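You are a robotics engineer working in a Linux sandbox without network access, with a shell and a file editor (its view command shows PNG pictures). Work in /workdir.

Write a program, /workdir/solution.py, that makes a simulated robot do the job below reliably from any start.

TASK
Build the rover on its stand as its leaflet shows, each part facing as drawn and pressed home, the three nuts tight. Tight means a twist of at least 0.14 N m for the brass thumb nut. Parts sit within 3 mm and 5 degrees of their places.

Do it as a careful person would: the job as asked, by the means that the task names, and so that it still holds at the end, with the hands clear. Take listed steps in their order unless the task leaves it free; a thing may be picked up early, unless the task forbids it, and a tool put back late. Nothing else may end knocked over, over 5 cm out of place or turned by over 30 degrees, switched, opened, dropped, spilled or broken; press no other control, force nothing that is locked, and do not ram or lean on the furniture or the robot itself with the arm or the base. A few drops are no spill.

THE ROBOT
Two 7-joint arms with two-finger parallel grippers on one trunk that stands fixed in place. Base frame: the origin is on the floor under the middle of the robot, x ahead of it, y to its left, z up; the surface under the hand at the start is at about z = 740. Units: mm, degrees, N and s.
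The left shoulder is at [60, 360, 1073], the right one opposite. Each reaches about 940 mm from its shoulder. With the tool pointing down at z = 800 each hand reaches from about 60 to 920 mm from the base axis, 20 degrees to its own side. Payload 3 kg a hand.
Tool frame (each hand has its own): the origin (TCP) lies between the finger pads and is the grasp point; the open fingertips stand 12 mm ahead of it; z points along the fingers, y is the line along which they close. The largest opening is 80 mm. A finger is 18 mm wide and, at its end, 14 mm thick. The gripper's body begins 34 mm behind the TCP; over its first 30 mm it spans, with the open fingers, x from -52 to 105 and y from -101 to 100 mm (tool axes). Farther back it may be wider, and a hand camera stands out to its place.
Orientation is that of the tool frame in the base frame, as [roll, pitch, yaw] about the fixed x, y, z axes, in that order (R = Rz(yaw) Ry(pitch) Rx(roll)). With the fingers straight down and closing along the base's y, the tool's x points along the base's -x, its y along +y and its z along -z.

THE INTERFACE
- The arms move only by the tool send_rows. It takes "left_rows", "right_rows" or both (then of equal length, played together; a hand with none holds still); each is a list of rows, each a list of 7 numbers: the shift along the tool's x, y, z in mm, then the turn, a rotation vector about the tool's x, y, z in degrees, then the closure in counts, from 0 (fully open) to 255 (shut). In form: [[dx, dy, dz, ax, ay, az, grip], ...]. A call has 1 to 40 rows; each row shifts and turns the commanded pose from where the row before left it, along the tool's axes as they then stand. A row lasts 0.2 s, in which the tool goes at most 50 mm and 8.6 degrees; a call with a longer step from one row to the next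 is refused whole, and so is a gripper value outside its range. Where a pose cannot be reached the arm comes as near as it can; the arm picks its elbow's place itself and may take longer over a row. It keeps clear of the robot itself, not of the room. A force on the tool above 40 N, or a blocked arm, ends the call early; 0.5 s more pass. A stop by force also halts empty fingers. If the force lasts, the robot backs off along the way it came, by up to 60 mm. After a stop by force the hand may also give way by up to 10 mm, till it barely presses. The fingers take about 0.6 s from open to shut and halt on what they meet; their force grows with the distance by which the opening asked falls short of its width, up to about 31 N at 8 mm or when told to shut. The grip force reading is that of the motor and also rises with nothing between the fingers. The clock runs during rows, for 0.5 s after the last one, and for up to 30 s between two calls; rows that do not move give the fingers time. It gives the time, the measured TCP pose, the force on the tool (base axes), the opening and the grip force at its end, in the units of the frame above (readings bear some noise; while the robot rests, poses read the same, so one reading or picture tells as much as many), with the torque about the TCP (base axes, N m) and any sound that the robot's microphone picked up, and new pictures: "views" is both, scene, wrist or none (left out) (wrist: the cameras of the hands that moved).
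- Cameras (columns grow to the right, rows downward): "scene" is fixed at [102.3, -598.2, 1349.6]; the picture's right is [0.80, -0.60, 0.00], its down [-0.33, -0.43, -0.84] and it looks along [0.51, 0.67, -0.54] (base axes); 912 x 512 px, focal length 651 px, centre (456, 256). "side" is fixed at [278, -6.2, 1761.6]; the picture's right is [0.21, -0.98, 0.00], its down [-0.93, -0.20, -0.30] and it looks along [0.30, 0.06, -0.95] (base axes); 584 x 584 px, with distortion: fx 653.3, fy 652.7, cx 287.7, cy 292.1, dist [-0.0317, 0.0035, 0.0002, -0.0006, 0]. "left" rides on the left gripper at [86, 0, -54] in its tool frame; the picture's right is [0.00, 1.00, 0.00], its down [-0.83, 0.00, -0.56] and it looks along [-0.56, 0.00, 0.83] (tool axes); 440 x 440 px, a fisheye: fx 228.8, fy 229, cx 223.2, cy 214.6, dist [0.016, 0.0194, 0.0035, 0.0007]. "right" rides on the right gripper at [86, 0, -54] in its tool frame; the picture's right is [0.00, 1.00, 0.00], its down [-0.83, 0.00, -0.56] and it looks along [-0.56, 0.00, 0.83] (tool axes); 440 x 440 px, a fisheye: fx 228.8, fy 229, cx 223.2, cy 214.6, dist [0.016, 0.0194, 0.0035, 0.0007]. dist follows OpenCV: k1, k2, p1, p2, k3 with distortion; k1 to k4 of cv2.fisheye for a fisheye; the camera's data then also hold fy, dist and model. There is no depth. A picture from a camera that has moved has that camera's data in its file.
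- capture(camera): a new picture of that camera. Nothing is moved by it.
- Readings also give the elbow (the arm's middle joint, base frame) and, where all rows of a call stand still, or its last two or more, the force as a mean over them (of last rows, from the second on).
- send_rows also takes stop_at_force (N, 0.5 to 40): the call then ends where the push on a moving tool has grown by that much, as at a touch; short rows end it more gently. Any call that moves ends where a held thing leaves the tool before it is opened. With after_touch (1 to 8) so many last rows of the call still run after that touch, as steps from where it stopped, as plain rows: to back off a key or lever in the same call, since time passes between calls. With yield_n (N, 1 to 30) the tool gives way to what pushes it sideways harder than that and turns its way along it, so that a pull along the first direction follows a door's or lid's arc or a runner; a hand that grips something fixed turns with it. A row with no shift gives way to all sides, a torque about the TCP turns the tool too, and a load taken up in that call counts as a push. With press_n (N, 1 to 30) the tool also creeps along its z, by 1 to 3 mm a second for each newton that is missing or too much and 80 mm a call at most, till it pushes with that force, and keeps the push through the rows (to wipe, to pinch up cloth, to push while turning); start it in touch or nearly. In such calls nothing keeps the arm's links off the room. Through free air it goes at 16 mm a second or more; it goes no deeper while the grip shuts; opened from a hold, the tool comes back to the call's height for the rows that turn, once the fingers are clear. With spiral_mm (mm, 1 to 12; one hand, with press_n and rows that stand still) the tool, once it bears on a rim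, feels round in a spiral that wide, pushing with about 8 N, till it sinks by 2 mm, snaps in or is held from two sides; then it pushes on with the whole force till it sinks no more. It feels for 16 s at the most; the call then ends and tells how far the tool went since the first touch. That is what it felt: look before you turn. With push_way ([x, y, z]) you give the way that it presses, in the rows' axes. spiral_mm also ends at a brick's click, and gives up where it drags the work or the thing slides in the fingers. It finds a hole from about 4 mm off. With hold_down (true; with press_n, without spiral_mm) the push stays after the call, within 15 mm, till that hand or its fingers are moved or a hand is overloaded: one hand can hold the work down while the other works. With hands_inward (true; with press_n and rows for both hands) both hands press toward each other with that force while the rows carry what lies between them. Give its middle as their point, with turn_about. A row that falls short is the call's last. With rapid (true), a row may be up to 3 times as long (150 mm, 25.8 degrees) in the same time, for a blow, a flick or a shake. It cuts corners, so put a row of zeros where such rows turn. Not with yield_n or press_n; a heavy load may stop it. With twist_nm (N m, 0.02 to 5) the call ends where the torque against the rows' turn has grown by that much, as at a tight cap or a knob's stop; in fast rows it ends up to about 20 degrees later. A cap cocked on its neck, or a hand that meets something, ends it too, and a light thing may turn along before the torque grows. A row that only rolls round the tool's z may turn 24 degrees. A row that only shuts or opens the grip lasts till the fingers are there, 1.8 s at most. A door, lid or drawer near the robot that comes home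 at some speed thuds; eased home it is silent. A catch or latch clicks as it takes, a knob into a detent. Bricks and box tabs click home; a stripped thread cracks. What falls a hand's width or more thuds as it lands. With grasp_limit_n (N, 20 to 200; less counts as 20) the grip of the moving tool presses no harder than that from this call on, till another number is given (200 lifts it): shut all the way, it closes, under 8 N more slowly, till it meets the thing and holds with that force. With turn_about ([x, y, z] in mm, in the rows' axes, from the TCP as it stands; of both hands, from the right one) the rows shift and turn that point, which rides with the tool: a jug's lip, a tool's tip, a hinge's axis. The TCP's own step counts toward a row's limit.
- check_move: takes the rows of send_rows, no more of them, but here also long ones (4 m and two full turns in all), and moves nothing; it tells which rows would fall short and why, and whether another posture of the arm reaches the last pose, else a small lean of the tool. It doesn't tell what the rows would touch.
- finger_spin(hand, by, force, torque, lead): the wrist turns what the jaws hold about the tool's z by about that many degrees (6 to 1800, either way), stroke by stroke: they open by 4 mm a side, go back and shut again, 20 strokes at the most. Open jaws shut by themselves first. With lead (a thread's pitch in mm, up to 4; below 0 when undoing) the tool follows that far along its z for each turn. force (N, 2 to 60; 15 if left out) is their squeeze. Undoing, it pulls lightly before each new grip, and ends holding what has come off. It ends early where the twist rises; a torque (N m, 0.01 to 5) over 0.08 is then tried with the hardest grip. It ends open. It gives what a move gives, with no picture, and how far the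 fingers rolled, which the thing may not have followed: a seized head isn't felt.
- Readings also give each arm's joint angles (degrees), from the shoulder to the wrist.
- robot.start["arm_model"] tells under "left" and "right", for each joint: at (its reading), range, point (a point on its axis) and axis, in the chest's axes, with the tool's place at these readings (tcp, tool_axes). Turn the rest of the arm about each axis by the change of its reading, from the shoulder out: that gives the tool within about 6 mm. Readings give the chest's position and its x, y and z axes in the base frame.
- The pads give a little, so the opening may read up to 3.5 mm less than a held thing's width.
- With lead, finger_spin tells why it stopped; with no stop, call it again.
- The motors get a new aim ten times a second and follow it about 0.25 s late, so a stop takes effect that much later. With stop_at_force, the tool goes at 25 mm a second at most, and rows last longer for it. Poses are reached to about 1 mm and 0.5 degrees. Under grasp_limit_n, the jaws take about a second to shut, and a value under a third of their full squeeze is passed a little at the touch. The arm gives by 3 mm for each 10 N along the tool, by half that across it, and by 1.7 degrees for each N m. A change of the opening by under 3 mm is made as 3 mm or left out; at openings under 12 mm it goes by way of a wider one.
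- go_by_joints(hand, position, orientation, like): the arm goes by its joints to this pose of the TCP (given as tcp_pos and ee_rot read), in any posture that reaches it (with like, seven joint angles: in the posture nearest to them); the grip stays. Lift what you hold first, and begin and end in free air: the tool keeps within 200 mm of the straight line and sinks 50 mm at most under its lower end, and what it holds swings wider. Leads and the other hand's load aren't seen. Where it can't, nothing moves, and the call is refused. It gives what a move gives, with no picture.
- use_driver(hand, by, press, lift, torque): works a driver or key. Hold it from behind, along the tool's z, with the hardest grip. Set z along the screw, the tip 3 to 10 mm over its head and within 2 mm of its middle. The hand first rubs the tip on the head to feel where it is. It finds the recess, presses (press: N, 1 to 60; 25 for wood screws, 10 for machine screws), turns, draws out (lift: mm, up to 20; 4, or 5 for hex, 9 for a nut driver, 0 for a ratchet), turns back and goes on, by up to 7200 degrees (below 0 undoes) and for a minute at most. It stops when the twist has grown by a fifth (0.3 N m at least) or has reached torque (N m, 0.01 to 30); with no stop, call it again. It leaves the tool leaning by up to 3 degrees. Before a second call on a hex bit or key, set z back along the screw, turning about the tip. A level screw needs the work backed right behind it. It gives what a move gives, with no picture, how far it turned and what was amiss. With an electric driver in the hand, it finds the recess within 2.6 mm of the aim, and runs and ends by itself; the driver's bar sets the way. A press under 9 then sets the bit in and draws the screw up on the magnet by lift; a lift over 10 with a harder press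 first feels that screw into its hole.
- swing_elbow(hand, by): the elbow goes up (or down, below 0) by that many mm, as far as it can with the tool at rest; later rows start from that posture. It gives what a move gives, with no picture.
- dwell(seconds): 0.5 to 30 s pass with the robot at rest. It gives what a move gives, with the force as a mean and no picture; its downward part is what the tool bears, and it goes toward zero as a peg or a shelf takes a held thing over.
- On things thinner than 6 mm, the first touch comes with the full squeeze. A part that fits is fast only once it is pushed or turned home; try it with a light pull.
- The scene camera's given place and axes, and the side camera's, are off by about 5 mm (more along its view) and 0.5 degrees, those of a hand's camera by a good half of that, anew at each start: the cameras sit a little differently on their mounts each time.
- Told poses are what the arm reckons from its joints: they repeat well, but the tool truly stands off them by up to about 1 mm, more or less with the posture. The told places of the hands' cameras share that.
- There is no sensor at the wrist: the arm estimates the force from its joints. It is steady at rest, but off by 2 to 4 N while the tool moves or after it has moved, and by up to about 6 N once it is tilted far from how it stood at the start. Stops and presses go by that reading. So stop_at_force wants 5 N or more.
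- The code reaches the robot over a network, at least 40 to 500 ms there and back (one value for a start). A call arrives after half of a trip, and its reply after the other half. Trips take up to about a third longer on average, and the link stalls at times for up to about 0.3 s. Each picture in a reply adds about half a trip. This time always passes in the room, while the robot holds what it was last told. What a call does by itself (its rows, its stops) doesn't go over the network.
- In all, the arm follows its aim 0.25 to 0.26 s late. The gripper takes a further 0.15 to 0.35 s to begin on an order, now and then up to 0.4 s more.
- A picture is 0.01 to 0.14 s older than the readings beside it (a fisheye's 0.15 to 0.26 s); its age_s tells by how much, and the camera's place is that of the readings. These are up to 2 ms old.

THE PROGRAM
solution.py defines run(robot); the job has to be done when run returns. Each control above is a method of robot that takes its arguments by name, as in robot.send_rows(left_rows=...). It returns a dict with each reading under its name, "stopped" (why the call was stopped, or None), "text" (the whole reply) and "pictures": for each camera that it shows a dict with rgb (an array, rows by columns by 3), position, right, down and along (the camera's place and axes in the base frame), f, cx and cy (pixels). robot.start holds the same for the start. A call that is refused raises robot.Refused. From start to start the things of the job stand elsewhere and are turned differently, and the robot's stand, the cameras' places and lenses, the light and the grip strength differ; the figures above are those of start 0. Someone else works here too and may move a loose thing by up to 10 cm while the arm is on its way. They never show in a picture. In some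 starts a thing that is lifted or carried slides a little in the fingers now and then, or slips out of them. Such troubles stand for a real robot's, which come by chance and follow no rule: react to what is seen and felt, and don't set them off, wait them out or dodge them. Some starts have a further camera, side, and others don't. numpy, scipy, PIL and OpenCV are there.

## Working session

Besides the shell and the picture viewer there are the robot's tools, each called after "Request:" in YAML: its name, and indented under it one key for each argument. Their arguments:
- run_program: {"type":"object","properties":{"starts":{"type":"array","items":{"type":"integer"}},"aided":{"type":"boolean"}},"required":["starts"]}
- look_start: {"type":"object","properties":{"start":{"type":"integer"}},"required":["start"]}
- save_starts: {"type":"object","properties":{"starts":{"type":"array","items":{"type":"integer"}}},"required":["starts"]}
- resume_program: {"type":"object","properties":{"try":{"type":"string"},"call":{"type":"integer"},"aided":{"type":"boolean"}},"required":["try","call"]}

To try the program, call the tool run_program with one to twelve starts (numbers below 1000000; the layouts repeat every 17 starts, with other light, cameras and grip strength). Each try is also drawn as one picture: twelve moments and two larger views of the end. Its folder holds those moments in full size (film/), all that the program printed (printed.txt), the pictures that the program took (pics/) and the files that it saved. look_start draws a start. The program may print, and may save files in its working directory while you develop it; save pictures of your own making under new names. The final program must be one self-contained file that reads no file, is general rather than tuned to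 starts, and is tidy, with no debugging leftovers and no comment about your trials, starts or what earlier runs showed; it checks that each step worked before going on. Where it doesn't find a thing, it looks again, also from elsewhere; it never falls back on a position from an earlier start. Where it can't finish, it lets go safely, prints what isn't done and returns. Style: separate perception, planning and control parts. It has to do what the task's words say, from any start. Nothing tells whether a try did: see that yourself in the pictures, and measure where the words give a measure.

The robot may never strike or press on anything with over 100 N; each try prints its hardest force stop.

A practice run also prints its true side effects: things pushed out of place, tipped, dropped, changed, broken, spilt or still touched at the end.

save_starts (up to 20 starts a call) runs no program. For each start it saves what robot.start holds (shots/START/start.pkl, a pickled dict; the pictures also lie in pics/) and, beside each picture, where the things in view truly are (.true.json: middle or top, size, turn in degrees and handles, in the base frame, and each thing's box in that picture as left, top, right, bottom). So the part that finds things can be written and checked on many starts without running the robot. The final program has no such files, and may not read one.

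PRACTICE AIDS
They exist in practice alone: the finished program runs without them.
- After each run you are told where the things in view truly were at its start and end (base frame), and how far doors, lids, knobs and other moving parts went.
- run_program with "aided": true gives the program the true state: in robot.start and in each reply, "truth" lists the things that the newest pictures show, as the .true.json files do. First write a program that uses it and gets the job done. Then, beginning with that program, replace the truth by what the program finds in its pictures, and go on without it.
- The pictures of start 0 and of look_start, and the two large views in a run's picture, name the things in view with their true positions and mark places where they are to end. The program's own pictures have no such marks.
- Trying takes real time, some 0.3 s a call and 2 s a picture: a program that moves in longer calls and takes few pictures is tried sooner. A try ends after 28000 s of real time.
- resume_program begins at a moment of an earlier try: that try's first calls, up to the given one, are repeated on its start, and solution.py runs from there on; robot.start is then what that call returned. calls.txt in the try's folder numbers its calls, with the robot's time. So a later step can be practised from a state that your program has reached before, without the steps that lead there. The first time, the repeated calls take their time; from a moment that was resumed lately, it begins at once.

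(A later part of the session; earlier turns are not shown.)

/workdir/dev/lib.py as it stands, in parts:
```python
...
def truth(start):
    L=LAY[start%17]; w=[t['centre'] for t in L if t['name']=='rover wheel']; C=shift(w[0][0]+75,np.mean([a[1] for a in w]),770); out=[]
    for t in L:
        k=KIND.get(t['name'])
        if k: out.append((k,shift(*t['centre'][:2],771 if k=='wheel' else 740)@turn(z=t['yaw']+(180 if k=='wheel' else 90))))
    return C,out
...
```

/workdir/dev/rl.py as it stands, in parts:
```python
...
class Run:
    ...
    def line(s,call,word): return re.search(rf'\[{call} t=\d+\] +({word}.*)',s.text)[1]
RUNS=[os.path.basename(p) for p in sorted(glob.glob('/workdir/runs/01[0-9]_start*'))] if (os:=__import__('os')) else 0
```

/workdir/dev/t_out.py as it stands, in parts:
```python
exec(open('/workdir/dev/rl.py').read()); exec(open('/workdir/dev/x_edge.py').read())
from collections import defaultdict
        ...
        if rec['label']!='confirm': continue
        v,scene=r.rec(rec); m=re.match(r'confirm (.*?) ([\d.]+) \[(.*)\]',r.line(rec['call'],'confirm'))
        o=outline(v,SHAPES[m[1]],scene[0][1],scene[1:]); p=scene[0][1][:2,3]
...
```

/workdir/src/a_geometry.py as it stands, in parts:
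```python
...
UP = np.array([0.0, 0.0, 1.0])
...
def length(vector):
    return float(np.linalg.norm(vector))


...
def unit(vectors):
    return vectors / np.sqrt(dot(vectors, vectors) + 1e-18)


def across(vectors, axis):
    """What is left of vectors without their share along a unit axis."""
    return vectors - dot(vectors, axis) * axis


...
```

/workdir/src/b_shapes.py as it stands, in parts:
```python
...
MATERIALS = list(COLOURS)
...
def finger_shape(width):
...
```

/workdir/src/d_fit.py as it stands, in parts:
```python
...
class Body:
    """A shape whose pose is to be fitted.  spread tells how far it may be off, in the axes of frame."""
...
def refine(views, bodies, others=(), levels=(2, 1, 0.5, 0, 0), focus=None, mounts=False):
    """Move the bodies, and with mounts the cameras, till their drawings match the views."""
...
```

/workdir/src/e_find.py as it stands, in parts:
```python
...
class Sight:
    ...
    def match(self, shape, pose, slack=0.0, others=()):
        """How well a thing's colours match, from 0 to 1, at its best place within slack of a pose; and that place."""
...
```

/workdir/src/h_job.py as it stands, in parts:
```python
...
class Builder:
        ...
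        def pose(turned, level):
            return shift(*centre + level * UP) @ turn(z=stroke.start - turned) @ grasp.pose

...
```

View /workdir/pics/m.png

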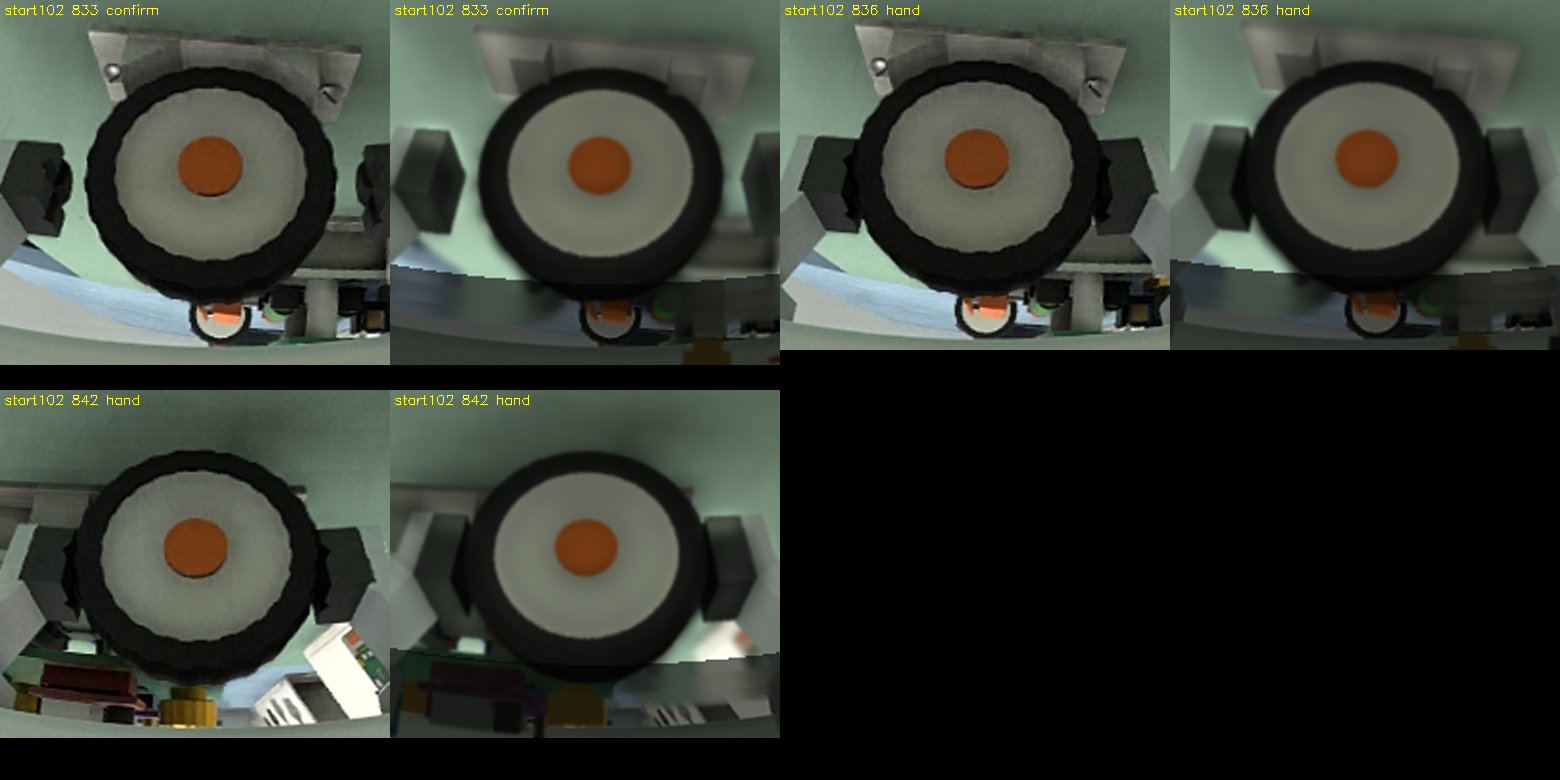

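```bash
cd /workdir && cat > dev/t_bias.py <<'E'
exec(open('/workdir/dev/rl.py').read())
from collections import defaultdict
K=defaultdict(list)
for name in RUNS:
    r=Run(name); C,T=truth(r.start); D=defaultdict(list); F=defaultdict(list)
    for rec in r.R:
        if rec['label']!='confirm': continue
        m=re.match(r'confirm (.*?) ([\d.]+) \[(.*)\]',r.line(rec['call'],'confirm')); pose=rec['scene'][0][1]
        e=min([pose[:3,3]-q[:3,3] for k,q in T if k==m[1]] or [np.ones(3)*99],key=length)
        near=rec['tool'][2,3]-pose[2,3]<45
        if length(e)<6 and float(m[2])>0.7:
            ex=e@unit(across(rec['tool'][:3,0],UP)); ey=e@rec['tool'][:3,1]
            K[m[1],near].append((ex,ey))
            if m[1] in('nut','sleeve','battery','deck'): D[rec['side'],near].append((ex,ey))
        if near and len(F[rec['side']])<3:
            v,scene=r.rec(rec); sh=finger_shape(v.width); pads=[s for s in sh if s.material==MATERIALS.index('black')]
            b=Body(sh,v.tool,(2,2,2,0,0,0)); v.width=400
            refine([v],[b],scene[:1],(2,1,1,0.5,0,0,0),focus=[(pads,v.tool)]); F[rec['side']].append(b.step[:3])
    for s in F: print(name[4:],s[0],'mount',r.cams[s].mount.round(1),'far',np.mean(D[s,False] or [(9,9)],0).round(1),'near',np.mean(D[s,True] or [(9,9)],0).round(1),len(D[s,True]),'fingers',np.median(F[s],0).round(1))
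for k in sorted(K): print(k,len(K[k]),np.mean(K[k],0).round(1),np.std(K[k],0).round(1))
E
timeout 570 python3 dev/t_bias.py
```

```text
start0 r mount [ 4.7 -1.8  0.2  0.1  0.2  0.1] far [-0.2 -0.9] near [-0.9 -0.4] 1 fingers [ 0.4 -0.7 -0.2]
start0 l mount [-0.6 -1.4  1.6 -0.2 -0.4  0.1] far [0.1 1. ] near [0.6 1.4] 1 fingers [0.5 0.7 0.7]
start4 l mount [ 2.   0.3 -2.4 -0.1 -0.   0.1] far [ 0.3 -0.2] near [ 0.3 -0.2] 3 fingers [ 0.7 -0.   0.3]
start4 r mount [ 1.7 -0.9  0.7  0.1  0.1  0. ] far [-0.1  0.6] near [-0.6  0.5] 5 fingers [0.7 0.4 0.7]
start7 r mount [ 0.8 -1.6 -1.4 -0.  -0.2 -0. ] far [-0.8  1.4] near [-0.4  1.6] 1 fingers [0.3 0.3 0.1]
start102 r mount [ 1.4  0.7  0.5 -0.   0.2 -0.2] far [ 0.1 -0. ] near [-1.7  0.3] 4 fingers [-0.4  0.4 -1.6]
start102 l mount [ 3.2  0.4  1.6 -0.1  0.1 -0.2] far [-0.5  0.4] near [-1.5  0.5] 4 fingers [ 0.1  0.3 -0.5]
start103 l mount [ 2.6  0.1  1.1 -0.3 -0.2 -0.1] far [-0.8  0.8] near [-1.8  1. ] 4 fingers [ 0.1  0.6 -0.8]
start103 r mount [2.1 0.6 0.5 0.  0.6 0. ] far [ 0.3 -0.1] near [-1. -0.] 4 fingers [-0.1  0.1 -0.8]
start104 r mount [-2.3  2.4  1.1 -0.   0.1  0.1] far [-0.4 -0.3] near [-2.1 -0.1] 5 fingers [-0.1  0.4 -1.1]
start104 l mount [ 1.3  3.2 -1.8  0.  -0.  -0.2] far [-0.2  0.4] near [-1.2  0.6] 4 fingers [ 0.3  0.5 -0.2]
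start105 r mount [ 0.5  0.8 -3.3  0.   0.3 -0.2] far [ 0.1 -0.6] near [-1.  -0.4] 2 fingers [ 0.1  0.8 -0.4]
start105 l mount [ 0.7  2.5  0.4 -0.2  0.2 -0.2] far [ 0.8 -0.4] near [-0.3 -0.5] 2 fingers [ 0.1  0.3 -0.8]
start107 l mount [ 0.6  0.4 -1.3 -0.1 -0.4  0.5] far [9. 9.] near [9. 9.] 0 fingers [-0.3 -0.1 -1. ]
start107 r mount [ 2.9  2.7  6.4  0.1  0.3 -0.1] far [ 0.1 -1.3] near [-1.8 -1.4] 4 fingers [-0.4 -0.2 -1.6]
start108 r mount [-0.2  2.8  2.9  0.1  0.1  0.3] far [-0.3 -0.9] near [-1.1 -1. ] 6 fingers [ 0.  -1.1 -0.8]
start108 l mount [ 1.7  2.1 -3.   0.  -0.3 -0.2] far [-0.1 -0.8] near [-0.3 -0.8] 4 fingers [ 0.5 -0.1  0.5]
start109 r mount [ 1.7  3.  -4.9  0.   0.2  0.4] far [0.1 0.4] near [-0.8  0.5] 6 fingers [-0.1  0.6 -0.6]
start109 l mount [-1.4  0.9 -3.5 -0.3 -0.2  0.1] far [1.  0.5] near [0.9 0.5] 3 fingers [ 0.7 -0.2  0.6]
start110 l mount [-1.5 -0.9  1.6  0.2  0.   0.4] far [-0.2 -0.1] near [-1.   0.1] 5 fingers [ 0.3  0.3 -0.3]
start110 r mount [ 1.3  3.6 -5.3  0.   0.1  0.1] far [0.2 0.5] near [-1.   0.3] 4 fingers [ 0.2  0.1 -0.6]
start111 l mount [ 1.4  0.7  0.7 -0.2  0.2 -0.6] far [-1.   0.4] near [-2.5  0.6] 8 fingers [-0.5  0.7 -1.5]
start111 r mount [ 1.2  1.5 -0.8  0.1  0.2 -0.2] far [ 0.2 -0.9] near [-0.6 -0.8] 1 fingers [ 0.3 -0.3 -0.4]
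start112 l mount [-0.2 -0.2  1.8  0.1 -0.2 -0.1] far [-0.2  0. ] near [-1.4  0.2] 5 fingers [ 0.1  0.2 -0.6]
start112 r mount [ 2.2  3.9 -4.3  0.2  0.   0.2] far [0.9 0. ] near [-1.5 -0.3] 3 fingers [-0.2 -0.4 -1. ]
start113 r mount [-2.4 -1.  -4.8  0.  -0.   0.2] far [ 0.5 -0.2] near [ 0.  -0.1] 4 fingers [ 0.7 -0.1  0.2]
start113 l mount [ 2.6 -2.   0.1 -0.1  0.1 -0.4] far [9. 9.] near [9. 9.] 0 fingers [0.3 0.8 0.1]
start114 r mount [ 1.5 -3.5  1.7  0.   0.3 -0.3] far [-0.2  0.1] near [-0.8  0.3] 4 fingers [0.4 1.1 0. ]
start114 l mount [-2.9 -1.4 -4.5 -0.5  0.3 -0.4] far [0.6 0.6] near [0.8 0.7] 1 fingers [0.7 0.6 0.7]
('battery', np.False_) 30 [-0.3 -0.1] [0.6 0.8]
('battery', np.True_) 29 [-1.  0.] [0.9 0.9]
('blue motor', np.False_) 16 [-0.5 -0. ] [0.9 0.6]
('blue motor', np.True_) 15 [-0.6 -0. ] [1.4 0.5]
('deck', np.False_) 10 [-0.4  0.2] [1.2 1.2]
('deck', np.True_) 10 [-0.9  0.3] [1.3 1.3]
('driver', np.False_) 7 [-1.1 -0.3] [0.5 0.7]
('driver', np.True_) 7 [-2.2 -0.3] [0.6 0.7]
('nut', np.False_) 24 [-0.2  0.1] [0.6 0.4]
('nut', np.True_) 24 [-1.6  0.2] [1.  0.5]
('radio', np.False_) 5 [-1.1  0.4] [0.8 0.3]
('radio', np.True_) 5 [-2.3  0.3] [1.3 0.5]
('sensor', np.False_) 9 [-0.8  0.3] [0.8 0.7]
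('sensor', np.True_) 8 [-1.8  0.3] [1.  0.7]
('sleeve', np.False_) 49 [ 0.1 -0.2] [0.6 0.7]
('sleeve', np.True_) 35 [-0.9  0. ] [0.9 0.7]
('wheel', np.False_) 12 [-0.7  0.2] [0.6 0.5]
('wheel', np.True_) 10 [-2.6  0.3] [0.8 0.5]
('yellow motor', np.False_) 13 [-0.2  0.1] [0.7 0.7]
('yellow motor', np.True_) 13 [-0.2  0.3] [1.2 0.6]
```

```bash
cd /workdir; wc -l src/*; cat src/a_geometry.py src/b_shapes.py
```

```text
  110 src/a_geometry.py
  223 src/b_shapes.py
  201 src/c_render.py
  130 src/d_fit.py
  206 src/e_find.py
  143 src/e_work.py
  323 src/f_plan.py
  121 src/g_arm.py
  452 src/h_job.py
   22 src/z_dev.py
 1931 total
import functools
import itertools
import math

import cv2
import numpy as np
from scipy.ndimage import maximum_filter1d, minimum_filter1d
from scipy.spatial.transform import Rotation

# ----------------------------------------------------------------------------
# Geometry.  A pose is a 4 x 4 matrix; lengths are in mm, angles in degrees.
# ----------------------------------------------------------------------------

UP = np.array([0.0, 0.0, 1.0])


def shift(x=0.0, y=0.0, z=0.0):
    pose = np.eye(4)
    pose[:3, 3] = x, y, z
    return pose


def turn(x=0.0, y=0.0, z=0.0):
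    """The pose that turns by a rotation vector."""
    pose = np.eye(4)
    pose[:3, :3] = cv2.Rodrigues(np.radians([float(x), float(y), float(z)]))[0]
    return pose


def nudge(step):
    """The pose for six numbers: a shift and a rotation vector."""
    pose = turn(*step[3:6])
    pose[:3, 3] = step[:3]
    return pose


def six(pose):
    """The inverse of nudge."""
    return np.r_[pose[:3, 3], Rotation.from_matrix(pose[:3, :3]).as_rotvec(degrees=True)]


def inverse(pose):
    out = np.eye(4)
    out[:3, :3] = pose[:3, :3].T
    out[:3, 3] = -pose[:3, 3] @ pose[:3, :3]
    return out


def carry(pose, points):
    return np.asarray(points, float) @ pose[:3, :3].T + pose[:3, 3]


def placed(pose, position):
    """The same orientation at another position."""
    out = pose.copy()
    out[:3, 3] = position
    return out


def moved(pose, vector):
    return placed(pose, pose[:3, 3] + vector)


def raised(pose, height):
    return moved(pose, height * UP)


def spun(pose, point, angle):
    """A pose turned about the upright line through a point."""
    return shift(*point) @ turn(z=angle) @ shift(*-np.asarray(point)) @ pose


def apart(a, b):
    """The distance and the angle between two poses."""
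    way = six(inverse(a) @ b)
    return length(way[:3]), length(way[3:])


def heading(vector):
    return math.degrees(math.atan2(vector[1], vector[0]))


def wrap(angle):
    return (angle + 180.0) % 360.0 - 180.0


def length(vector):
    return float(np.linalg.norm(vector))


def dot(a, b):
    """The scalar product along the last axis, which is kept."""
    return (a * b).sum(-1, keepdims=True)


def unit(vectors):
    return vectors / np.sqrt(dot(vectors, vectors) + 1e-18)


def across(vectors, axis):
    """What is left of vectors without their share along a unit axis."""
    return vectors - dot(vectors, axis) * axis


def angle_between(a, b):
    return np.degrees(np.arccos(np.clip(dot(unit(a), unit(b))[..., 0], -1, 1)))


def first(pair):
    return pair[0]
# ----------------------------------------------------------------------------
# The kit.  Shapes are lists of solids.  A part's frame has its origin in the
# middle of its underside and the axes of the rover: x to the rear, z up.
# ----------------------------------------------------------------------------

# Colours as multiples of the colour of the bench.
COLOURS = dict(
    bench=(1, 1, 1), vague=(1, 1, 1), plate=(1.15, .98, 1.08), tab=(1.35, 1.12, 1.2), black=(.33, .28, .32),
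    white=(1.5, 1.28, 1.36), yellow=(1.62, 1.14, .35), blue=(.48, .68, 1.28), red=(1.15, .33, .31), orange=(1.65, .75, .33),
    green=(.62, 1.02, .56), board=(.33, .65, .49), teal=(.27, .65, .72), purple=(.72, .42, .87), brass=(1.25, .85, .32),
    steel=(1.08, .94, 1), finger=(1.1, .98, 1.1), hole=(.36, .32, .32))
MATERIALS = list(COLOURS)
VAGUE = MATERIALS.index("vague")


class Solid:
    """A box, or a cylinder along its own z."""

    def __init__(self, material, pose, half, round_=False):
        self.material, self.pose, self.half, self.round = MATERIALS.index(material), pose, np.array(half, float), round_


def about(middle, size):
    return middle - size / 2, middle + size / 2


def box(material, x, y, z):
    low, high = np.sort([x, y, z]).T
    return Solid(material, shift(*(low + high) / 2), (high - low) / 2)


def rod(material, radius, x, y, z):
    """A cylinder along that one of x, y, z which is given as a span."""
    axis = [isinstance(value, tuple) for value in (x, y, z)].index(True)
    pose = shift(np.mean(x), np.mean(y), np.mean(z)) @ (turn(y=90), turn(x=90), turn())[axis]
    return Solid(material, pose, (radius, radius, np.ptp((x, y, z)[axis]) / 2), True)


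def socket(material, x, y, inner, wall, z):
    return ([box(material, about(x + s * (inner[0] + wall) / 2, wall), about(y, inner[1] + 2 * wall), z) for s in (-1, 1)]
            + [box(material, about(x, inner[0]), about(y + s * (inner[1] + wall) / 2, wall), z) for s in (-1, 1)])


def slab(material, x, y, z):
    """A plate whose rounded corners are left out of any comparison."""
    return [box(material, x, y, z)] + [rod("vague", 2.5, a, b, (z[0], z[1] + 0.1))
                                       for a in (x[0] + 1, x[1] - 1) for b in (y[0] + 1, y[1] - 1)]


STUDS = ((58, 0), (-24, 41), (-24, -41))
STUD_TOP = 37.8
BENCH_TOP = 740.0
CHASSIS_HEIGHT = 30.0
CRADLE_HEIGHT = 31.0


def chassis_shape():
    shape = slab("plate", (-80, 80), (-51, 51), (-3, 0)) + socket("black", -69, 0, (10.7, 22.8), 2.6, (0, 6.2))
    for x in (-40, -8):
        shape += [box("black", about(x, 20.7), about(0, 52.7), (0, 2.1)), box("white", about(x + 1, 3), about(12, 6), (0, 2.3)),
                  box("white", about(x, 8), about(-12, 2), (0, 2.3)), box("white", about(x, 2), about(-12, 8), (0, 2.3))]
        for s, colour in ((1, "black"), (-1, "red")):
            shape.append(box(colour, about(x, 13.7), about(s * 27.3, 3.2), (0, 12.7)))
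            shape += [box("black", about(x + t * 9, 2.9), about(s * 17.5, 6.7), (0, 9.2)) for t in (-1, 1)]
    for s, colour in ((1, "yellow"), (-1, "blue")):
        shape += socket(colour, 44, s * 38, (64.3, 19.4), 3.4, (0, 5.2))
    return shape + [rod("steel", 2.7, x, y, (0, STUD_TOP)) for x, y in STUDS]


def stand_shape():
    """The stand has the frame of a chassis that sits in the middle of it."""
    shape = [box("tab", about(82.5, 4.6), about(0, 40), (-25, 2.6)), box("tab", (-100, 100), about(0, 111.4), (-28, -25))]
    for s in (-1, 1):
        shape.append(box("tab", about(-82.5, 4.6), about(s * 32, 24), (-25, 2.6)))
        shape += [box("tab", about(x, 20), about(s * 53.8, 4.6), (-25, 2.6)) for x in (-55, 15)]
    return shape


def battery_shape():
    return [rod("green", 7, 0, (-10.8, 25), 7), rod("red", 7, 0, (-23.8, -10.8), 7),
            rod("steel", 2.3, 0, (-25, -23.8), 7), rod("steel", 5, 0, (25, 25.2), 7)]


def motor_shape(colour, side):
    can = rod("steel", 1, (-28.5, -12), 0, 11)
    can.half[:2] = 9.5, 8.5
    return [box(colour, (-4, 32), about(0, 19), (0, 22)), box(colour, (-12, -4), about(0, 18.5), (0, 20)), can,
            box("black", (-32, -28.5), about(0, 15), about(11, 20)),
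            rod("tab", 3.6, 20.2, (side * 9, side * 16.3), 12), rod("tab", 2.3, 20.2, (side * 16.3, side * 27.5), 12)]


def bumper_shape():
    return [box("orange", about(0, 13.6), about(0, 55.6), (7.6, 17)), box("black", about(0, 10), about(0, 22), (0, 7.6)),
            box("orange", (-13.9, -11.4), about(0, 75.3), (8.5, 16.8))] + [
                rod("steel", 2.3, (-11.4, -6.8), y, 12.3) for y in (-20, 20)]


def sleeve_shape():
    return [rod("white", 7.1, 0, 0, (0, 28)), rod("hole", 3.2, 0, 0, (-0.1, 28.1))]


def deck_shape():
    shape = slab("board", (-56, 56), (-50, 50), (0, 2.2)) + socket("teal", -44, 0, (10, 22.1), 3.3, (2.2, 8.5))
    shape += socket("red", 12, 33, (22.1, 10), 3.3, (2.2, 8.5)) + socket("purple", 12, -33, (22.1, 10), 3.3, (2.2, 8.5))
    shape += [box("black", about(-3.8, 20), about(0, 20), (2.2, 20.3)), box("black", about(20, 12), about(0, 12), (2.2, 3.7))]
    return shape + [rod("plate", 3.4, x - 16, y, (-0.05, 2.25)) for x, y in STUDS]


def nut_shape():
    return [rod("brass", 10.8, 0, 0, (5.3, 15.5)), rod("brass", 6.9, 0, 0, (0, 5.3))]


def module_shape(colour, can, post):
    return [box(colour, about(0, 33.7), about(0, 21.8), (7.4, 10)), box("black", about(0, 22), about(0, 10), (0, 7.4)),
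            box("steel", about(can[0], can[1]), about(0, can[2]), (10, can[3])), rod("black", post[1], post[0], 0, (10, post[2]))]


def sensor_shape():
    shape = [box("teal", (4.4, 7), about(0, 43.4), (7.6, 28)), box("black", about(1.4, 10), about(0, 22), (0, 7.6))]
    for y in (-13.1, 13.1):
        shape += [rod("steel", 7.8, (-6.4, 4.4), y, 18.3), rod("hole", 6.5, (-6.5, -6.4), y, 18.3)]
    return shape


def wheel_shape():
    """The wheel's origin is its centre; the hub faces -y."""
    return [rod("black", 27.8, 0, about(0, 17.6), 0), rod("white", 20.8, 0, about(0, 18), 0),
            rod("orange", 7, 0, (-9.8, 0), 0), rod("hole", 1.2, 0, (0, 9.1), 0)]


def cradle_shape():
    """The cradle has the frame of the wheel that stands in it."""
    return [box("plate", (-36, 36), (-14, 14), (-31, -28))] + [
        box("plate", (s * 15, s * 24), (-14, 14), (-28, -21)) for s in (-1, 1)]


def finger_shape(width):
    shape = []
    for s in (-1, 1):
        near, pad, back = s * width / 2, s * (width / 2 + 8.5), s * (width / 2 + 14)
        shape += [box("black", (-9, 9), (near, pad), (-6, 12)), box("finger", (-9, 9), (pad, back), (-6, 12)),
                  Solid("finger", shift(0, near + s * 16, -13) @ turn(x=s * 30), (10, 3.5, 10)),
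                  box("finger", (-10.5, 10.5), (near + s * 13, near + s * 25), (-36, -22))]
    return shape


HAND = [box("finger", (-16, 16), (-95, 95), (-38, -34)), box("finger", (-19.5, 19.5), (-100, 100), (-58, -38)),
        box("finger", (-26, 26), (-104, 104), (-110, -58)), box("black", (-52, 26), (-18, 18), (-85, -47)),
        box("black", (68, 105), (-15, 15), (-74, -37)), box("black", (28, 86), (-10, 10), (-100, -58)),
        box("finger", (-55, 55), (-55, 55), (-260, -100))]
SHAPES = {
    "chassis": chassis_shape(), "stand": stand_shape(), "battery": battery_shape(), "bumper": bumper_shape(), "sleeve": sleeve_shape(),
    "yellow motor": motor_shape("yellow", 1), "blue motor": motor_shape("blue", -1), "deck": deck_shape(),
    "nut": nut_shape(), "sensor": sensor_shape(), "wheel": wheel_shape(), "cradle": cradle_shape(),
    "cradled wheel": wheel_shape() + cradle_shape(),
    "radio": module_shape("purple", (-3.5, 16.6, 17.6, 18), (12, 2.1, 39.5)),
    "driver": module_shape("red", (-4.5, 15, 18, 20.2), (10.5, 4.3, 20.2))}
ROUND = {"battery": 1, "wheel": 1, "sleeve": 2, "nut": 2}


def stands_on_end(kind, pose):
    """Whether a part looks the same when it is turned about the upright."""
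    return kind in ROUND and abs(pose[2, ROUND[kind]]) > 0.99


def surface(shape, spacing):
    """Points all over a shape."""
    clouds = []
    for solid in shape:
        if solid.material != VAGUE:
            axes = [np.linspace(-1, 1, int(2 * half / spacing) + 2) for half in solid.half]
            points = np.vstack([np.stack(np.meshgrid(*axes[:k], (-1, 1), *axes[k + 1:]), -1).reshape(-1, 3) for k in range(3)])
            if solid.round:
                points[:, :2] *= (np.abs(points[:, :2]).max(1) / (np.hypot(points[:, 0], points[:, 1]) + 1e-9))[:, None]
            clouds.append(carry(solid.pose, points * solid.half))
    return np.vstack(clouds).astype(np.float32)


@functools.lru_cache(maxsize=None)
def cloud(kind, spacing):
    return surface(SHAPES[kind], spacing)


class Step:
    """One part of the leaflet: its seat in the chassis's frame, and the way that it goes in.

    It can first touch at the distance entry from its seat; nearer than inside it has found its socket."""

    def __init__(self, name, kind, seat, entry, inside, snaps=False, way=(0, 0, -1)):
        self.name, self.kind, self.seat, self.entry, self.inside = name, kind, seat, entry, inside
        self.snaps, self.way = snaps, np.array(way, float)


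STUD_NAMES = "rear", "left", "right"
STEPS = [
    Step("front battery", "battery", shift(-40, 0, 2.1), 11, 5.5, True),
    Step("rear battery", "battery", shift(-8, 0, 2.1), 11, 5.5, True),
    Step("bumper", "bumper", shift(-68.5, 0, 0.3), 6.5, 3.8, True),
    Step("yellow motor", "yellow motor", shift(44, 38, 0), 5.5, 3.2, True),
    Step("blue motor", "blue motor", shift(44, -38, 0), 5.5, 3.2, True),
    *(Step(name + " sleeve", "sleeve", shift(*stud), STUD_TOP, 1.5) for name, stud in zip(STUD_NAMES, STUDS)),
    Step("deck", "deck", shift(16, 0, 28), 10, 2.2),
    *(Step(name + " nut", "nut", shift(*stud, 30.2), 8, 8) for name, stud in zip(STUD_NAMES, STUDS)),
    Step("sensor", "sensor", shift(-29.4, 0, 30.6), 6.5, 3.8, True),
    Step("driver module", "driver", shift(28, 33, 30.6), 6.5, 3.8, True),
    Step("radio module", "radio", shift(28, -33, 30.6), 6.5, 3.8, True),
    Step("left wheel", "wheel", shift(64, 62, 11.5) @ turn(z=180), 12, 6, True, (0, -1, 0)),
    Step("right wheel", "wheel", shift(64, -62, 11.5), 12, 6, True, (0, 1, 0))]

# Where the fingers may hold each part: the middle of the pinch, the yaw of the tool, the width between the fingers,
# and how far the fingertips may reach past the middle, best first.
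PINCHES = {
    "battery": [((0, 0, 7), 90, 14, (3.5, 2.3, 1.2))],
    "bumper": [((1.5, 0, 12.3), 0, 55.6, (5, 3))],
    "yellow motor": [((2, 0, 14), 0, 19, (6, 3.5))],
    "blue motor": [((2, 0, 14), 0, 19, (6, 3.5))],
    "sleeve": [((0, 0, 20), 0, 14.2, (6, 3))],
    "deck": [((-3.8, 0, 14), 90, 20, (5.5, 3.5)), ((-3.8, 0, 14), 0, 20, (4, 2))],
    "nut": [((0, 0, 10.4), 0, 21.6, (2.8, 1.5, 0))],
    "sensor": [((0.3, 0, 19), 90, 13.4, (5.5, 3)), ((5.7, 0, 23), 0, 43.4, (4, 2))],
    "driver": [((0, 0, 8.7), 90, 33.7, (4.5, 2.5)), ((3.5, 0, 8.7), 0, 21.8, (4.5, 2.5))],
    "radio": [((0, 0, 8.7), 90, 33.7, (4.5, 2.5)), ((3.5, 0, 8.7), 0, 21.8, (4.5, 2.5))],
    "wheel": [((0, -2, 0), 90, 55.6, (6.5, 4)), ((0, -5, 0), 90, 55.6, (5, 2.5))]}
```

```bash
cd /workdir; cat src/c_render.py src/d_fit.py
```

```text
# ----------------------------------------------------------------------------
# Perception: pictures, drawing of shapes, fitting of drawn shapes to pictures
# ----------------------------------------------------------------------------


FAR = 1e4
SHARPNESS = 0.8


class Lens:
    """The fisheye of a hand camera, with two by two rays for each pixel."""

    def __init__(self, data):
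        self.focal = np.array([data["f"], data.get("fy", data["f"])], float)
        self.centre = np.array([data["cx"], data["cy"]], float)
        self.dist = np.asarray(data["dist"], float)
        self.rows, self.cols = data["rgb"].shape[:2]
        row, col = np.mgrid[:2 * self.rows, :2 * self.cols]
        fine = (np.dstack([col, row]) + np.random.default_rng(0).random(col.shape + (2,))) / 2 - 0.5
        row, col = np.mgrid[:self.rows, :self.cols]
        self.rays = {1: self.ray(np.dstack([col, row])).astype(np.float32), 2: self.ray(fine).astype(np.float32)}

    def pixel(self, points):
        radial = np.hypot(points[..., 0], points[..., 1]) + 1e-9
        angle = np.arctan2(radial, points[..., 2])
        return points[..., :2] * (self._bend(angle) / radial)[..., None] * self.focal + self.centre

    def ray(self, pixels):
        flat = (np.asarray(pixels, float) - self.centre) / self.focal
        bent = np.hypot(flat[..., 0], flat[..., 1]) + 1e-9
        angles = np.linspace(0, 1.6, 3200)
        angle = np.interp(bent, self._bend(angles), angles)
        return np.concatenate([flat * (np.sin(angle) / bent)[..., None], np.cos(angle)[..., None]], -1)

    def _bend(self, angle):
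        square, k = angle * angle, self.dist
        return angle * (1 + square * (k[0] + square * (k[1] + square * (k[2] + square * k[3]))))


class Drawing:
    """Solids cast into a window (left, top, right, bottom) of a picture.

    scene lists (shape, pose in the camera's frame).  For each ray, face holds the number of the face that it meets
    (0 for none) and depth how far away that is."""

    CORNERS = np.array([c for c in itertools.product((-1, 0, 1), repeat=3)], float)

    def __init__(self, lens, scene, window, fineness):
        self.window, self.fineness = window, fineness
        left, top, right, bottom = (fineness * edge for edge in window)
        self.rays = lens.rays[fineness][top:bottom, left:right]
        self.face = np.zeros(self.rays.shape[:2], np.int32)
        self.depth = np.full(self.rays.shape[:2], FAR, np.float32)
        self.solids = [(owner, solid, pose @ solid.pose) for owner, (shape, pose) in enumerate(scene) for solid in shape]
        for number, (_, solid, pose) in enumerate(self.solids):
            outline = (lens.pixel(carry(pose, self.CORNERS * solid.half)) + 0.5) * fineness - (left, top)
            slack = 2 + 0.04 * np.ptp(outline, axis=0).max()
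            (x0, y0), (x1, y1) = np.maximum(outline.min(0) - slack, 0).astype(int), (outline.max(0) + slack).astype(int)
            area = np.s_[y0:max(y1, 0), x0:max(x1, 0)]
            if self.depth[area].size:
                depth, side = self._cast(solid, pose, self.rays[area])
                nearer = depth < self.depth[area]
                self.depth[area][nearer] = depth[nearer]
                self.face[area][nearer] = side[nearer] + (1 + 3 * number)
        self.owner = np.array([-1] + [owner for owner, _, _ in self.solids for _ in range(3)])
        self.material = np.array([0] + [solid.material for _, solid, _ in self.solids for _ in range(3)])

    @staticmethod
    def _cast(solid, pose, rays):
        start = (-pose[:3, 3] @ pose[:3, :3] / solid.half).astype(np.float32)
        way = np.tensordot((pose[:3, :3] / solid.half).T.astype(np.float32), rays, (1, 2))
        with np.errstate(all="ignore"):
            pace = 1 / way
            middle, spread = -start[:, None, None] * pace, np.abs(pace)
            enter, leave = middle - spread, middle + spread
            if solid.round:
                square = way[0] * way[0] + way[1] * way[1]
                nearest = -(start[0] * way[0] + start[1] * way[1]) / square
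                chord = np.sqrt(nearest * nearest - (start[0] ** 2 + start[1] ** 2 - 1) / square)
                wall, side, out = nearest - chord, 0, nearest + chord
            else:
                wall, side, out = np.maximum(enter[0], enter[1]), enter[1] > enter[0], np.minimum(leave[0], leave[1])
            depth = np.maximum(wall, enter[2])
            met = (depth < np.minimum(out, leave[2])) & (depth > 0)
            return np.where(met, depth, np.float32(FAR)), np.where(enter[2] > wall, 2, side)

    def per_pixel(self, values):
        """A value for each ray, averaged over each pixel."""
        size = self.window[2] - self.window[0], self.window[3] - self.window[1]
        return cv2.resize(values.astype(np.float32, copy=False), size, interpolation=cv2.INTER_AREA)

    def per_face(self, values):
        """A value for each pixel, summed over each face."""
        spread = cv2.resize(values, self.face.shape[::-1], interpolation=cv2.INTER_NEAREST)
        return np.bincount(self.face.ravel(), spread.ravel(), len(self.owner)) / self.fineness ** 2

    def foremost(self, reach):
        """For each pixel, the face and the point nearest to the camera within reach: an edge moves with these."""
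        fine, size = self.fineness, 2 * reach * self.fineness + 1
        order = np.round(np.minimum(self.depth, 2000) * 4).astype(np.float64) * 4096 + self.face
        order = cv2.erode(order, np.ones((size, size), np.uint8))[::fine, ::fine]
        return (order % 4096).astype(int), self.rays[::fine, ::fine] * (order // 4096 / 4)[..., None]

    def lighting(self, up):
        """How bright each face should be: the light comes from above."""
        light = [1.0]
        for _, solid, pose in self.solids:
            rise = -np.sign(pose[:3, 3] @ pose[:3, :3]) * (up @ pose[:3, :3])
            if solid.round:
                rise[0] = 0.8 * math.sqrt(max(0.0, 1 - rise[2] ** 2))
            light.extend(0.62 + 0.38 * np.maximum(rise, -0.3))
        return np.array(light)


def blur(image, sigma):
    return cv2.GaussianBlur(image, (0, 0), sigma, borderType=cv2.BORDER_REPLICATE)


def window_around(lens, scene, margin):
    corners = np.vstack([carry(pose @ solid.pose, Drawing.CORNERS * solid.half) for shape, pose in scene for solid in shape])
    pixels = lens.pixel(corners)
    left, top = np.maximum(pixels.min(0) - margin, 0).astype(int)
    right, bottom = np.minimum(pixels.max(0) + margin, (lens.cols, lens.rows)).astype(int)
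    return (left, top, right, bottom) if right - left > 8 and bottom - top > 8 else None


class Comparison:
    """A drawing, coloured to match its window of a picture, and what is left over."""

    def __init__(self, view, drawing, softness, free_colours=True):
        left, top, right, bottom = drawing.window
        seen, usable = view.image[top:bottom, left:right], view.usable[top:bottom, left:right]
        sigma = math.hypot(SHARPNESS, softness)
        seen = blur(seen, softness) if softness else seen
        empty = blur(drawing.per_pixel(drawing.face == 0), sigma)
        vague = blur(drawing.per_pixel((drawing.material == VAGUE)[drawing.face]), sigma)
        backdrop = self._backdrop(seen, empty, usable, 2.0 + 3 * softness)
        tint, light = view.tints, drawing.lighting(view.up)
        shade = np.ones(len(light))
        self.weight = usable * np.clip(1 - 6 * vague, 0, 1)
        trust = self.weight * (1 - empty)
        for round_ in range(4 if free_colours else 1):
            if round_:
                tint, shade = self._recolour(drawing, seen - drawn, trust, sigma, tint, shade, light)
            colours = (tint[drawing.material] * (shade * light)[:, None]).astype(np.float32)
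            colours[0] = 0
            drawn = blur(drawing.per_pixel(colours[drawing.face]), sigma) + empty[..., None] * backdrop
        level = blur(self.weight * drawn.mean(2), 4 + 3 * softness) + 1e-3
        gain = (blur(self.weight * seen.mean(2), 4 + 3 * softness) + 1e-3) / level
        self.tint, self.seen, self.backdrop, self.empty = tint, seen, backdrop, empty
        self.drawn = drawn * gain[..., None] if free_colours else drawn
        self.scale = 1 / (0.25 * view.bench.mean() + blur(seen.mean(2), 2.5))
        self.error = self._emphasise(seen - self.drawn)

    def _emphasise(self, difference):
        """Shadows and highlights change the brightness, so differences of hue count for more."""
        return (difference - 0.55 * difference.mean(2, keepdims=True)) * self.scale[..., None]

    @staticmethod
    def _backdrop(seen, empty, usable, sigma):
        clear = (np.clip(empty * 12 - 11, 0, 1) * usable).astype(np.float32)
        total, weight = 1e-7 * seen, 1e-7
        for share, size in ((1, sigma), (0.003, 3 * sigma)):
            total = total + share * blur(seen * clear[..., None], size)
            weight = weight + share * blur(clear, size)[..., None]
        return total / weight

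    @staticmethod
    def _recolour(drawing, rest, trust, sigma, tint, shade, light):
        rest = blur(rest * trust[..., None], sigma)
        area = drawing.per_face(blur(trust, sigma))
        sums = np.stack([drawing.per_face(np.ascontiguousarray(rest[..., c])) for c in range(3)], 1)
        base = tint[drawing.material] * light[:, None]
        change = ((sums * base).sum(1) / (base * base).sum(1) - 4 * (shade - 1)) / (area + 4)
        change = np.clip(shade + change, 0.3, 2.5) - shade
        sums -= (change * area)[:, None] * base
        shade = shade + change
        bright = shade * light
        extent = np.bincount(drawing.material, area * bright * bright, len(tint)) + 4
        tint = tint + np.stack([np.bincount(drawing.material, sums[:, c] * bright, len(tint)) / extent for c in range(3)], 1)
        return np.maximum(tint, 3), shade

    def equations(self, lens, points, moving, motion):
        """Normal equations for a motion (points x 3 x freedoms, in the camera's frame) of the pixels that move."""
        slopes = [self._emphasise(cv2.Scharr(self.drawn, cv2.CV_32F, dx, 1 - dx) / 32)[moving] for dx in (1, 0)]
        points, error = points[moving].astype(float), self.error[moving]
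        here = lens.pixel(points)
        flow = np.stack([(lens.pixel(points + 0.01 * axis) - here) / 0.01 for axis in np.eye(3)], -1)
        slope = -np.stack(slopes, -1) @ flow @ motion
        size = (error * error).sum(1)
        edges = (slopes[0] ** 2 + slopes[1] ** 2).sum(1)
        weight = self.weight[moving] / (1 + size / (0.04 ** 2 + 0.5 * edges))
        weighted = (slope * weight[:, None, None]).reshape(-1, motion.shape[-1])
        return weighted.T @ slope.reshape(weighted.shape), weighted.T @ error.ravel()


def rigid_motion(points, frame):
    """How points move for a shift (mm) and a turn (degrees) in the axes of a frame."""
    arms = points - frame[:3, 3]
    axes = frame[:3, :3].T
    return np.stack([np.broadcast_to(a, arms.shape) for a in axes] + [np.cross(np.radians(a), arms) for a in axes], -1)


class Camera:
    """A hand camera, with what has been learned about its mount and about the colour of the bench in it."""

    def __init__(self, data):
        self.lens = Lens(data)
        self.mount = np.zeros(6)
        self.bench = None

    def bench_colour(self, image):
        pixels = image[:280:3, 30:-30:3].reshape(-1, 3)
        pixels = pixels[pixels[:, 1] > 35]
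        hues = np.log((pixels[:, ::2] + 1) / (pixels[:, 1:2] + 1))
        if self.bench is None:
            near = (hues[:, 0] < -0.06) & (hues[:, 0] > -0.5) & (hues[:, 1] < 0.0) & (hues[:, 1] > -0.35)
            self.bench = np.median(pixels[near], 0) if near.any() else np.array([100.0, 125.0, 108.0])
        hue = np.log(self.bench[::2] / self.bench[1])
        for _ in range(3):
            near = np.linalg.norm(hues - hue, axis=1) < 0.07
            if near.sum() < 300:
                return self.bench
            hue = np.median(hues[near], 0)
        return np.exp([hue[0], 0, hue[1]]) * np.percentile(pixels[near, 1], 60)


class View:
    """A picture of a hand camera, with the hand that took it."""

    def __init__(self, camera, data, tool, width):
        self.camera, self.lens, self.tool, self.width = camera, camera.lens, tool.copy(), width
        self.image = data["rgb"].astype(np.float32)
        self.told = shift(*data["position"])
        self.told[:3, :3] = Rotation.from_matrix(np.array([data["right"], data["down"], data["along"]]).T).as_matrix()
        self.up = self.told[2, :3]
        self.bench = camera.bench_colour(self.image)
        self.tints = np.array(list(COLOURS.values())) * self.bench
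        rays = self.lens.rays[1]
        in_tool = rays @ (tool[:3, :3].T @ self.told[:3, :3]).T.astype(np.float32)
        under_palm = (in_tool[..., 0] < 0) & (in_tool[..., 2] < -0.4 * in_tool[..., 0])
        self.usable = ((rays[..., 2] > 0.53) & ~under_palm).astype(np.float32)

    @property
    def pose(self):
        return self.told @ nudge(self.camera.mount)

    @property
    def fingers(self):
        return finger_shape(self.width), self.tool

    def pixel(self, points):
        return self.lens.pixel(carry(inverse(self.pose), points))

    def sees(self, point):
        col, row = np.round(self.pixel(point)).astype(int)
        return 8 <= col < self.lens.cols - 8 and 8 <= row < self.lens.rows - 8 and self.usable[row, col] > 0

    def on_level(self, pixels, height):
        """Where the rays of some pixels meet a level plane."""
        pose = self.pose
        rays = self.lens.ray(pixels) @ pose[:3, :3].T
        return pose[:3, 3] + rays * ((height - pose[2, 3]) / np.minimum(rays[..., 2:], -1e-3))

    def in_camera(self, scene):
        back = inverse(self.pose)
        return [(shape, back @ pose) for shape, pose in scene]


class Body:
    """A shape whose pose is to be fitted.  spread tells how far it may be off, in the axes of frame."""

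    def __init__(self, shape, pose, spread, frame=None):
        self.shape, self.pose, self.spread = shape, pose, np.maximum(spread, 1e-3)
        self.frame = pose if frame is None else frame
        self.in_frame = inverse(self.frame) @ pose
        self.step = np.zeros(6)


def body_equations(view, comparison, points, moving, frame):
    """Normal equations for a body and for the camera.  The body's size in the picture tells little of its distance."""
    seen = points[moving]
    receding = np.broadcast_to(seen.mean(0) * 2 / math.sqrt(len(seen)), seen.shape)[..., None]
    motion = np.dstack([rigid_motion(seen, frame), -rigid_motion(seen, np.eye(4)), receding])
    square, push = (term / 0.2 ** 2 for term in comparison.equations(view.lens, points, moving, motion))
    share = square[:12, 12] / (square[12, 12] + 1)
    return square[:12, :12] - np.outer(share, square[12, :12]), push[:12] - share * push[12]


def refine(views, bodies, others=(), levels=(2, 1, 0.5, 0, 0), focus=None, mounts=False):
    """Move the bodies, and with mounts the cameras, till their drawings match the views."""
    cameras = list({id(view.camera): view.camera for view in views}.values()) if mounts else []
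    spread = [body.spread for body in bodies] + [(3, 3, 3, 0.4, 0.4, 0.4)] * len(cameras)
    spread = np.concatenate(spread + [(0.25, 0.25, 0.25, 0.08, 0.08, 0.08) if len(views) > 1 else (1e-3,) * 6] * len(views))
    state = np.concatenate([body.step for body in bodies] + [camera.mount for camera in cameras] + [np.zeros(6 * len(views))])
    blocks = state.reshape(-1, 6)
    for softness in levels:
        normal, pull = np.diag(spread ** -2.0), -state / spread ** 2
        for number, view in enumerate(views, len(bodies) + len(cameras)):
            back = inverse(view.pose @ nudge(blocks[number]))
            scene = [(shape, back @ pose) for shape, pose in [(body.shape, body.pose) for body in bodies] + [view.fingers, *others]]
            window = window_around(view.lens, view.in_camera(focus) if focus else scene[:len(bodies)], 8 + 3 * int(softness))
            if window is None:
                continue
            drawing = Drawing(view.lens, scene, window, 1 if softness >= 1 else 2)
            comparison = Comparison(view, drawing, softness)
            face, points = drawing.foremost(2 + int(1.5 * softness))
            for index, body in enumerate(bodies):
                moving = (drawing.owner[face] == index) & (comparison.weight > 0)
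                if moving.sum() < 20:
                    continue
                frame = back @ body.frame @ shift(*body.step[:3])
                square, push = body_equations(view, comparison, points, moving, frame)
                spreading = np.zeros((12, len(state)))
                spreading[:6, 6 * index:6 * index + 6] = spreading[6:, 6 * number:6 * number + 6] = np.eye(6)
                if mounts:
                    first = 6 * (len(bodies) + cameras.index(view.camera))
                    spreading[6:, first:first + 6] = np.eye(6)
                normal += spreading.T @ square @ spreading
                pull += spreading.T @ push
        state += np.linalg.solve(normal, pull) * 1.35
        for body, step in zip(bodies, blocks):
            body.step, body.pose = step.copy(), body.frame @ nudge(step) @ body.in_frame
        for camera, mount in zip(cameras, blocks[len(bodies):]):
            camera.mount = mount.copy()
    return bodies[0].pose


def merged(scene):
    """Several shapes at their poses as one shape."""
    return [Solid(MATERIALS[solid.material], pose @ solid.pose, solid.half, solid.round) for shape, pose in scene for solid in shape]
```

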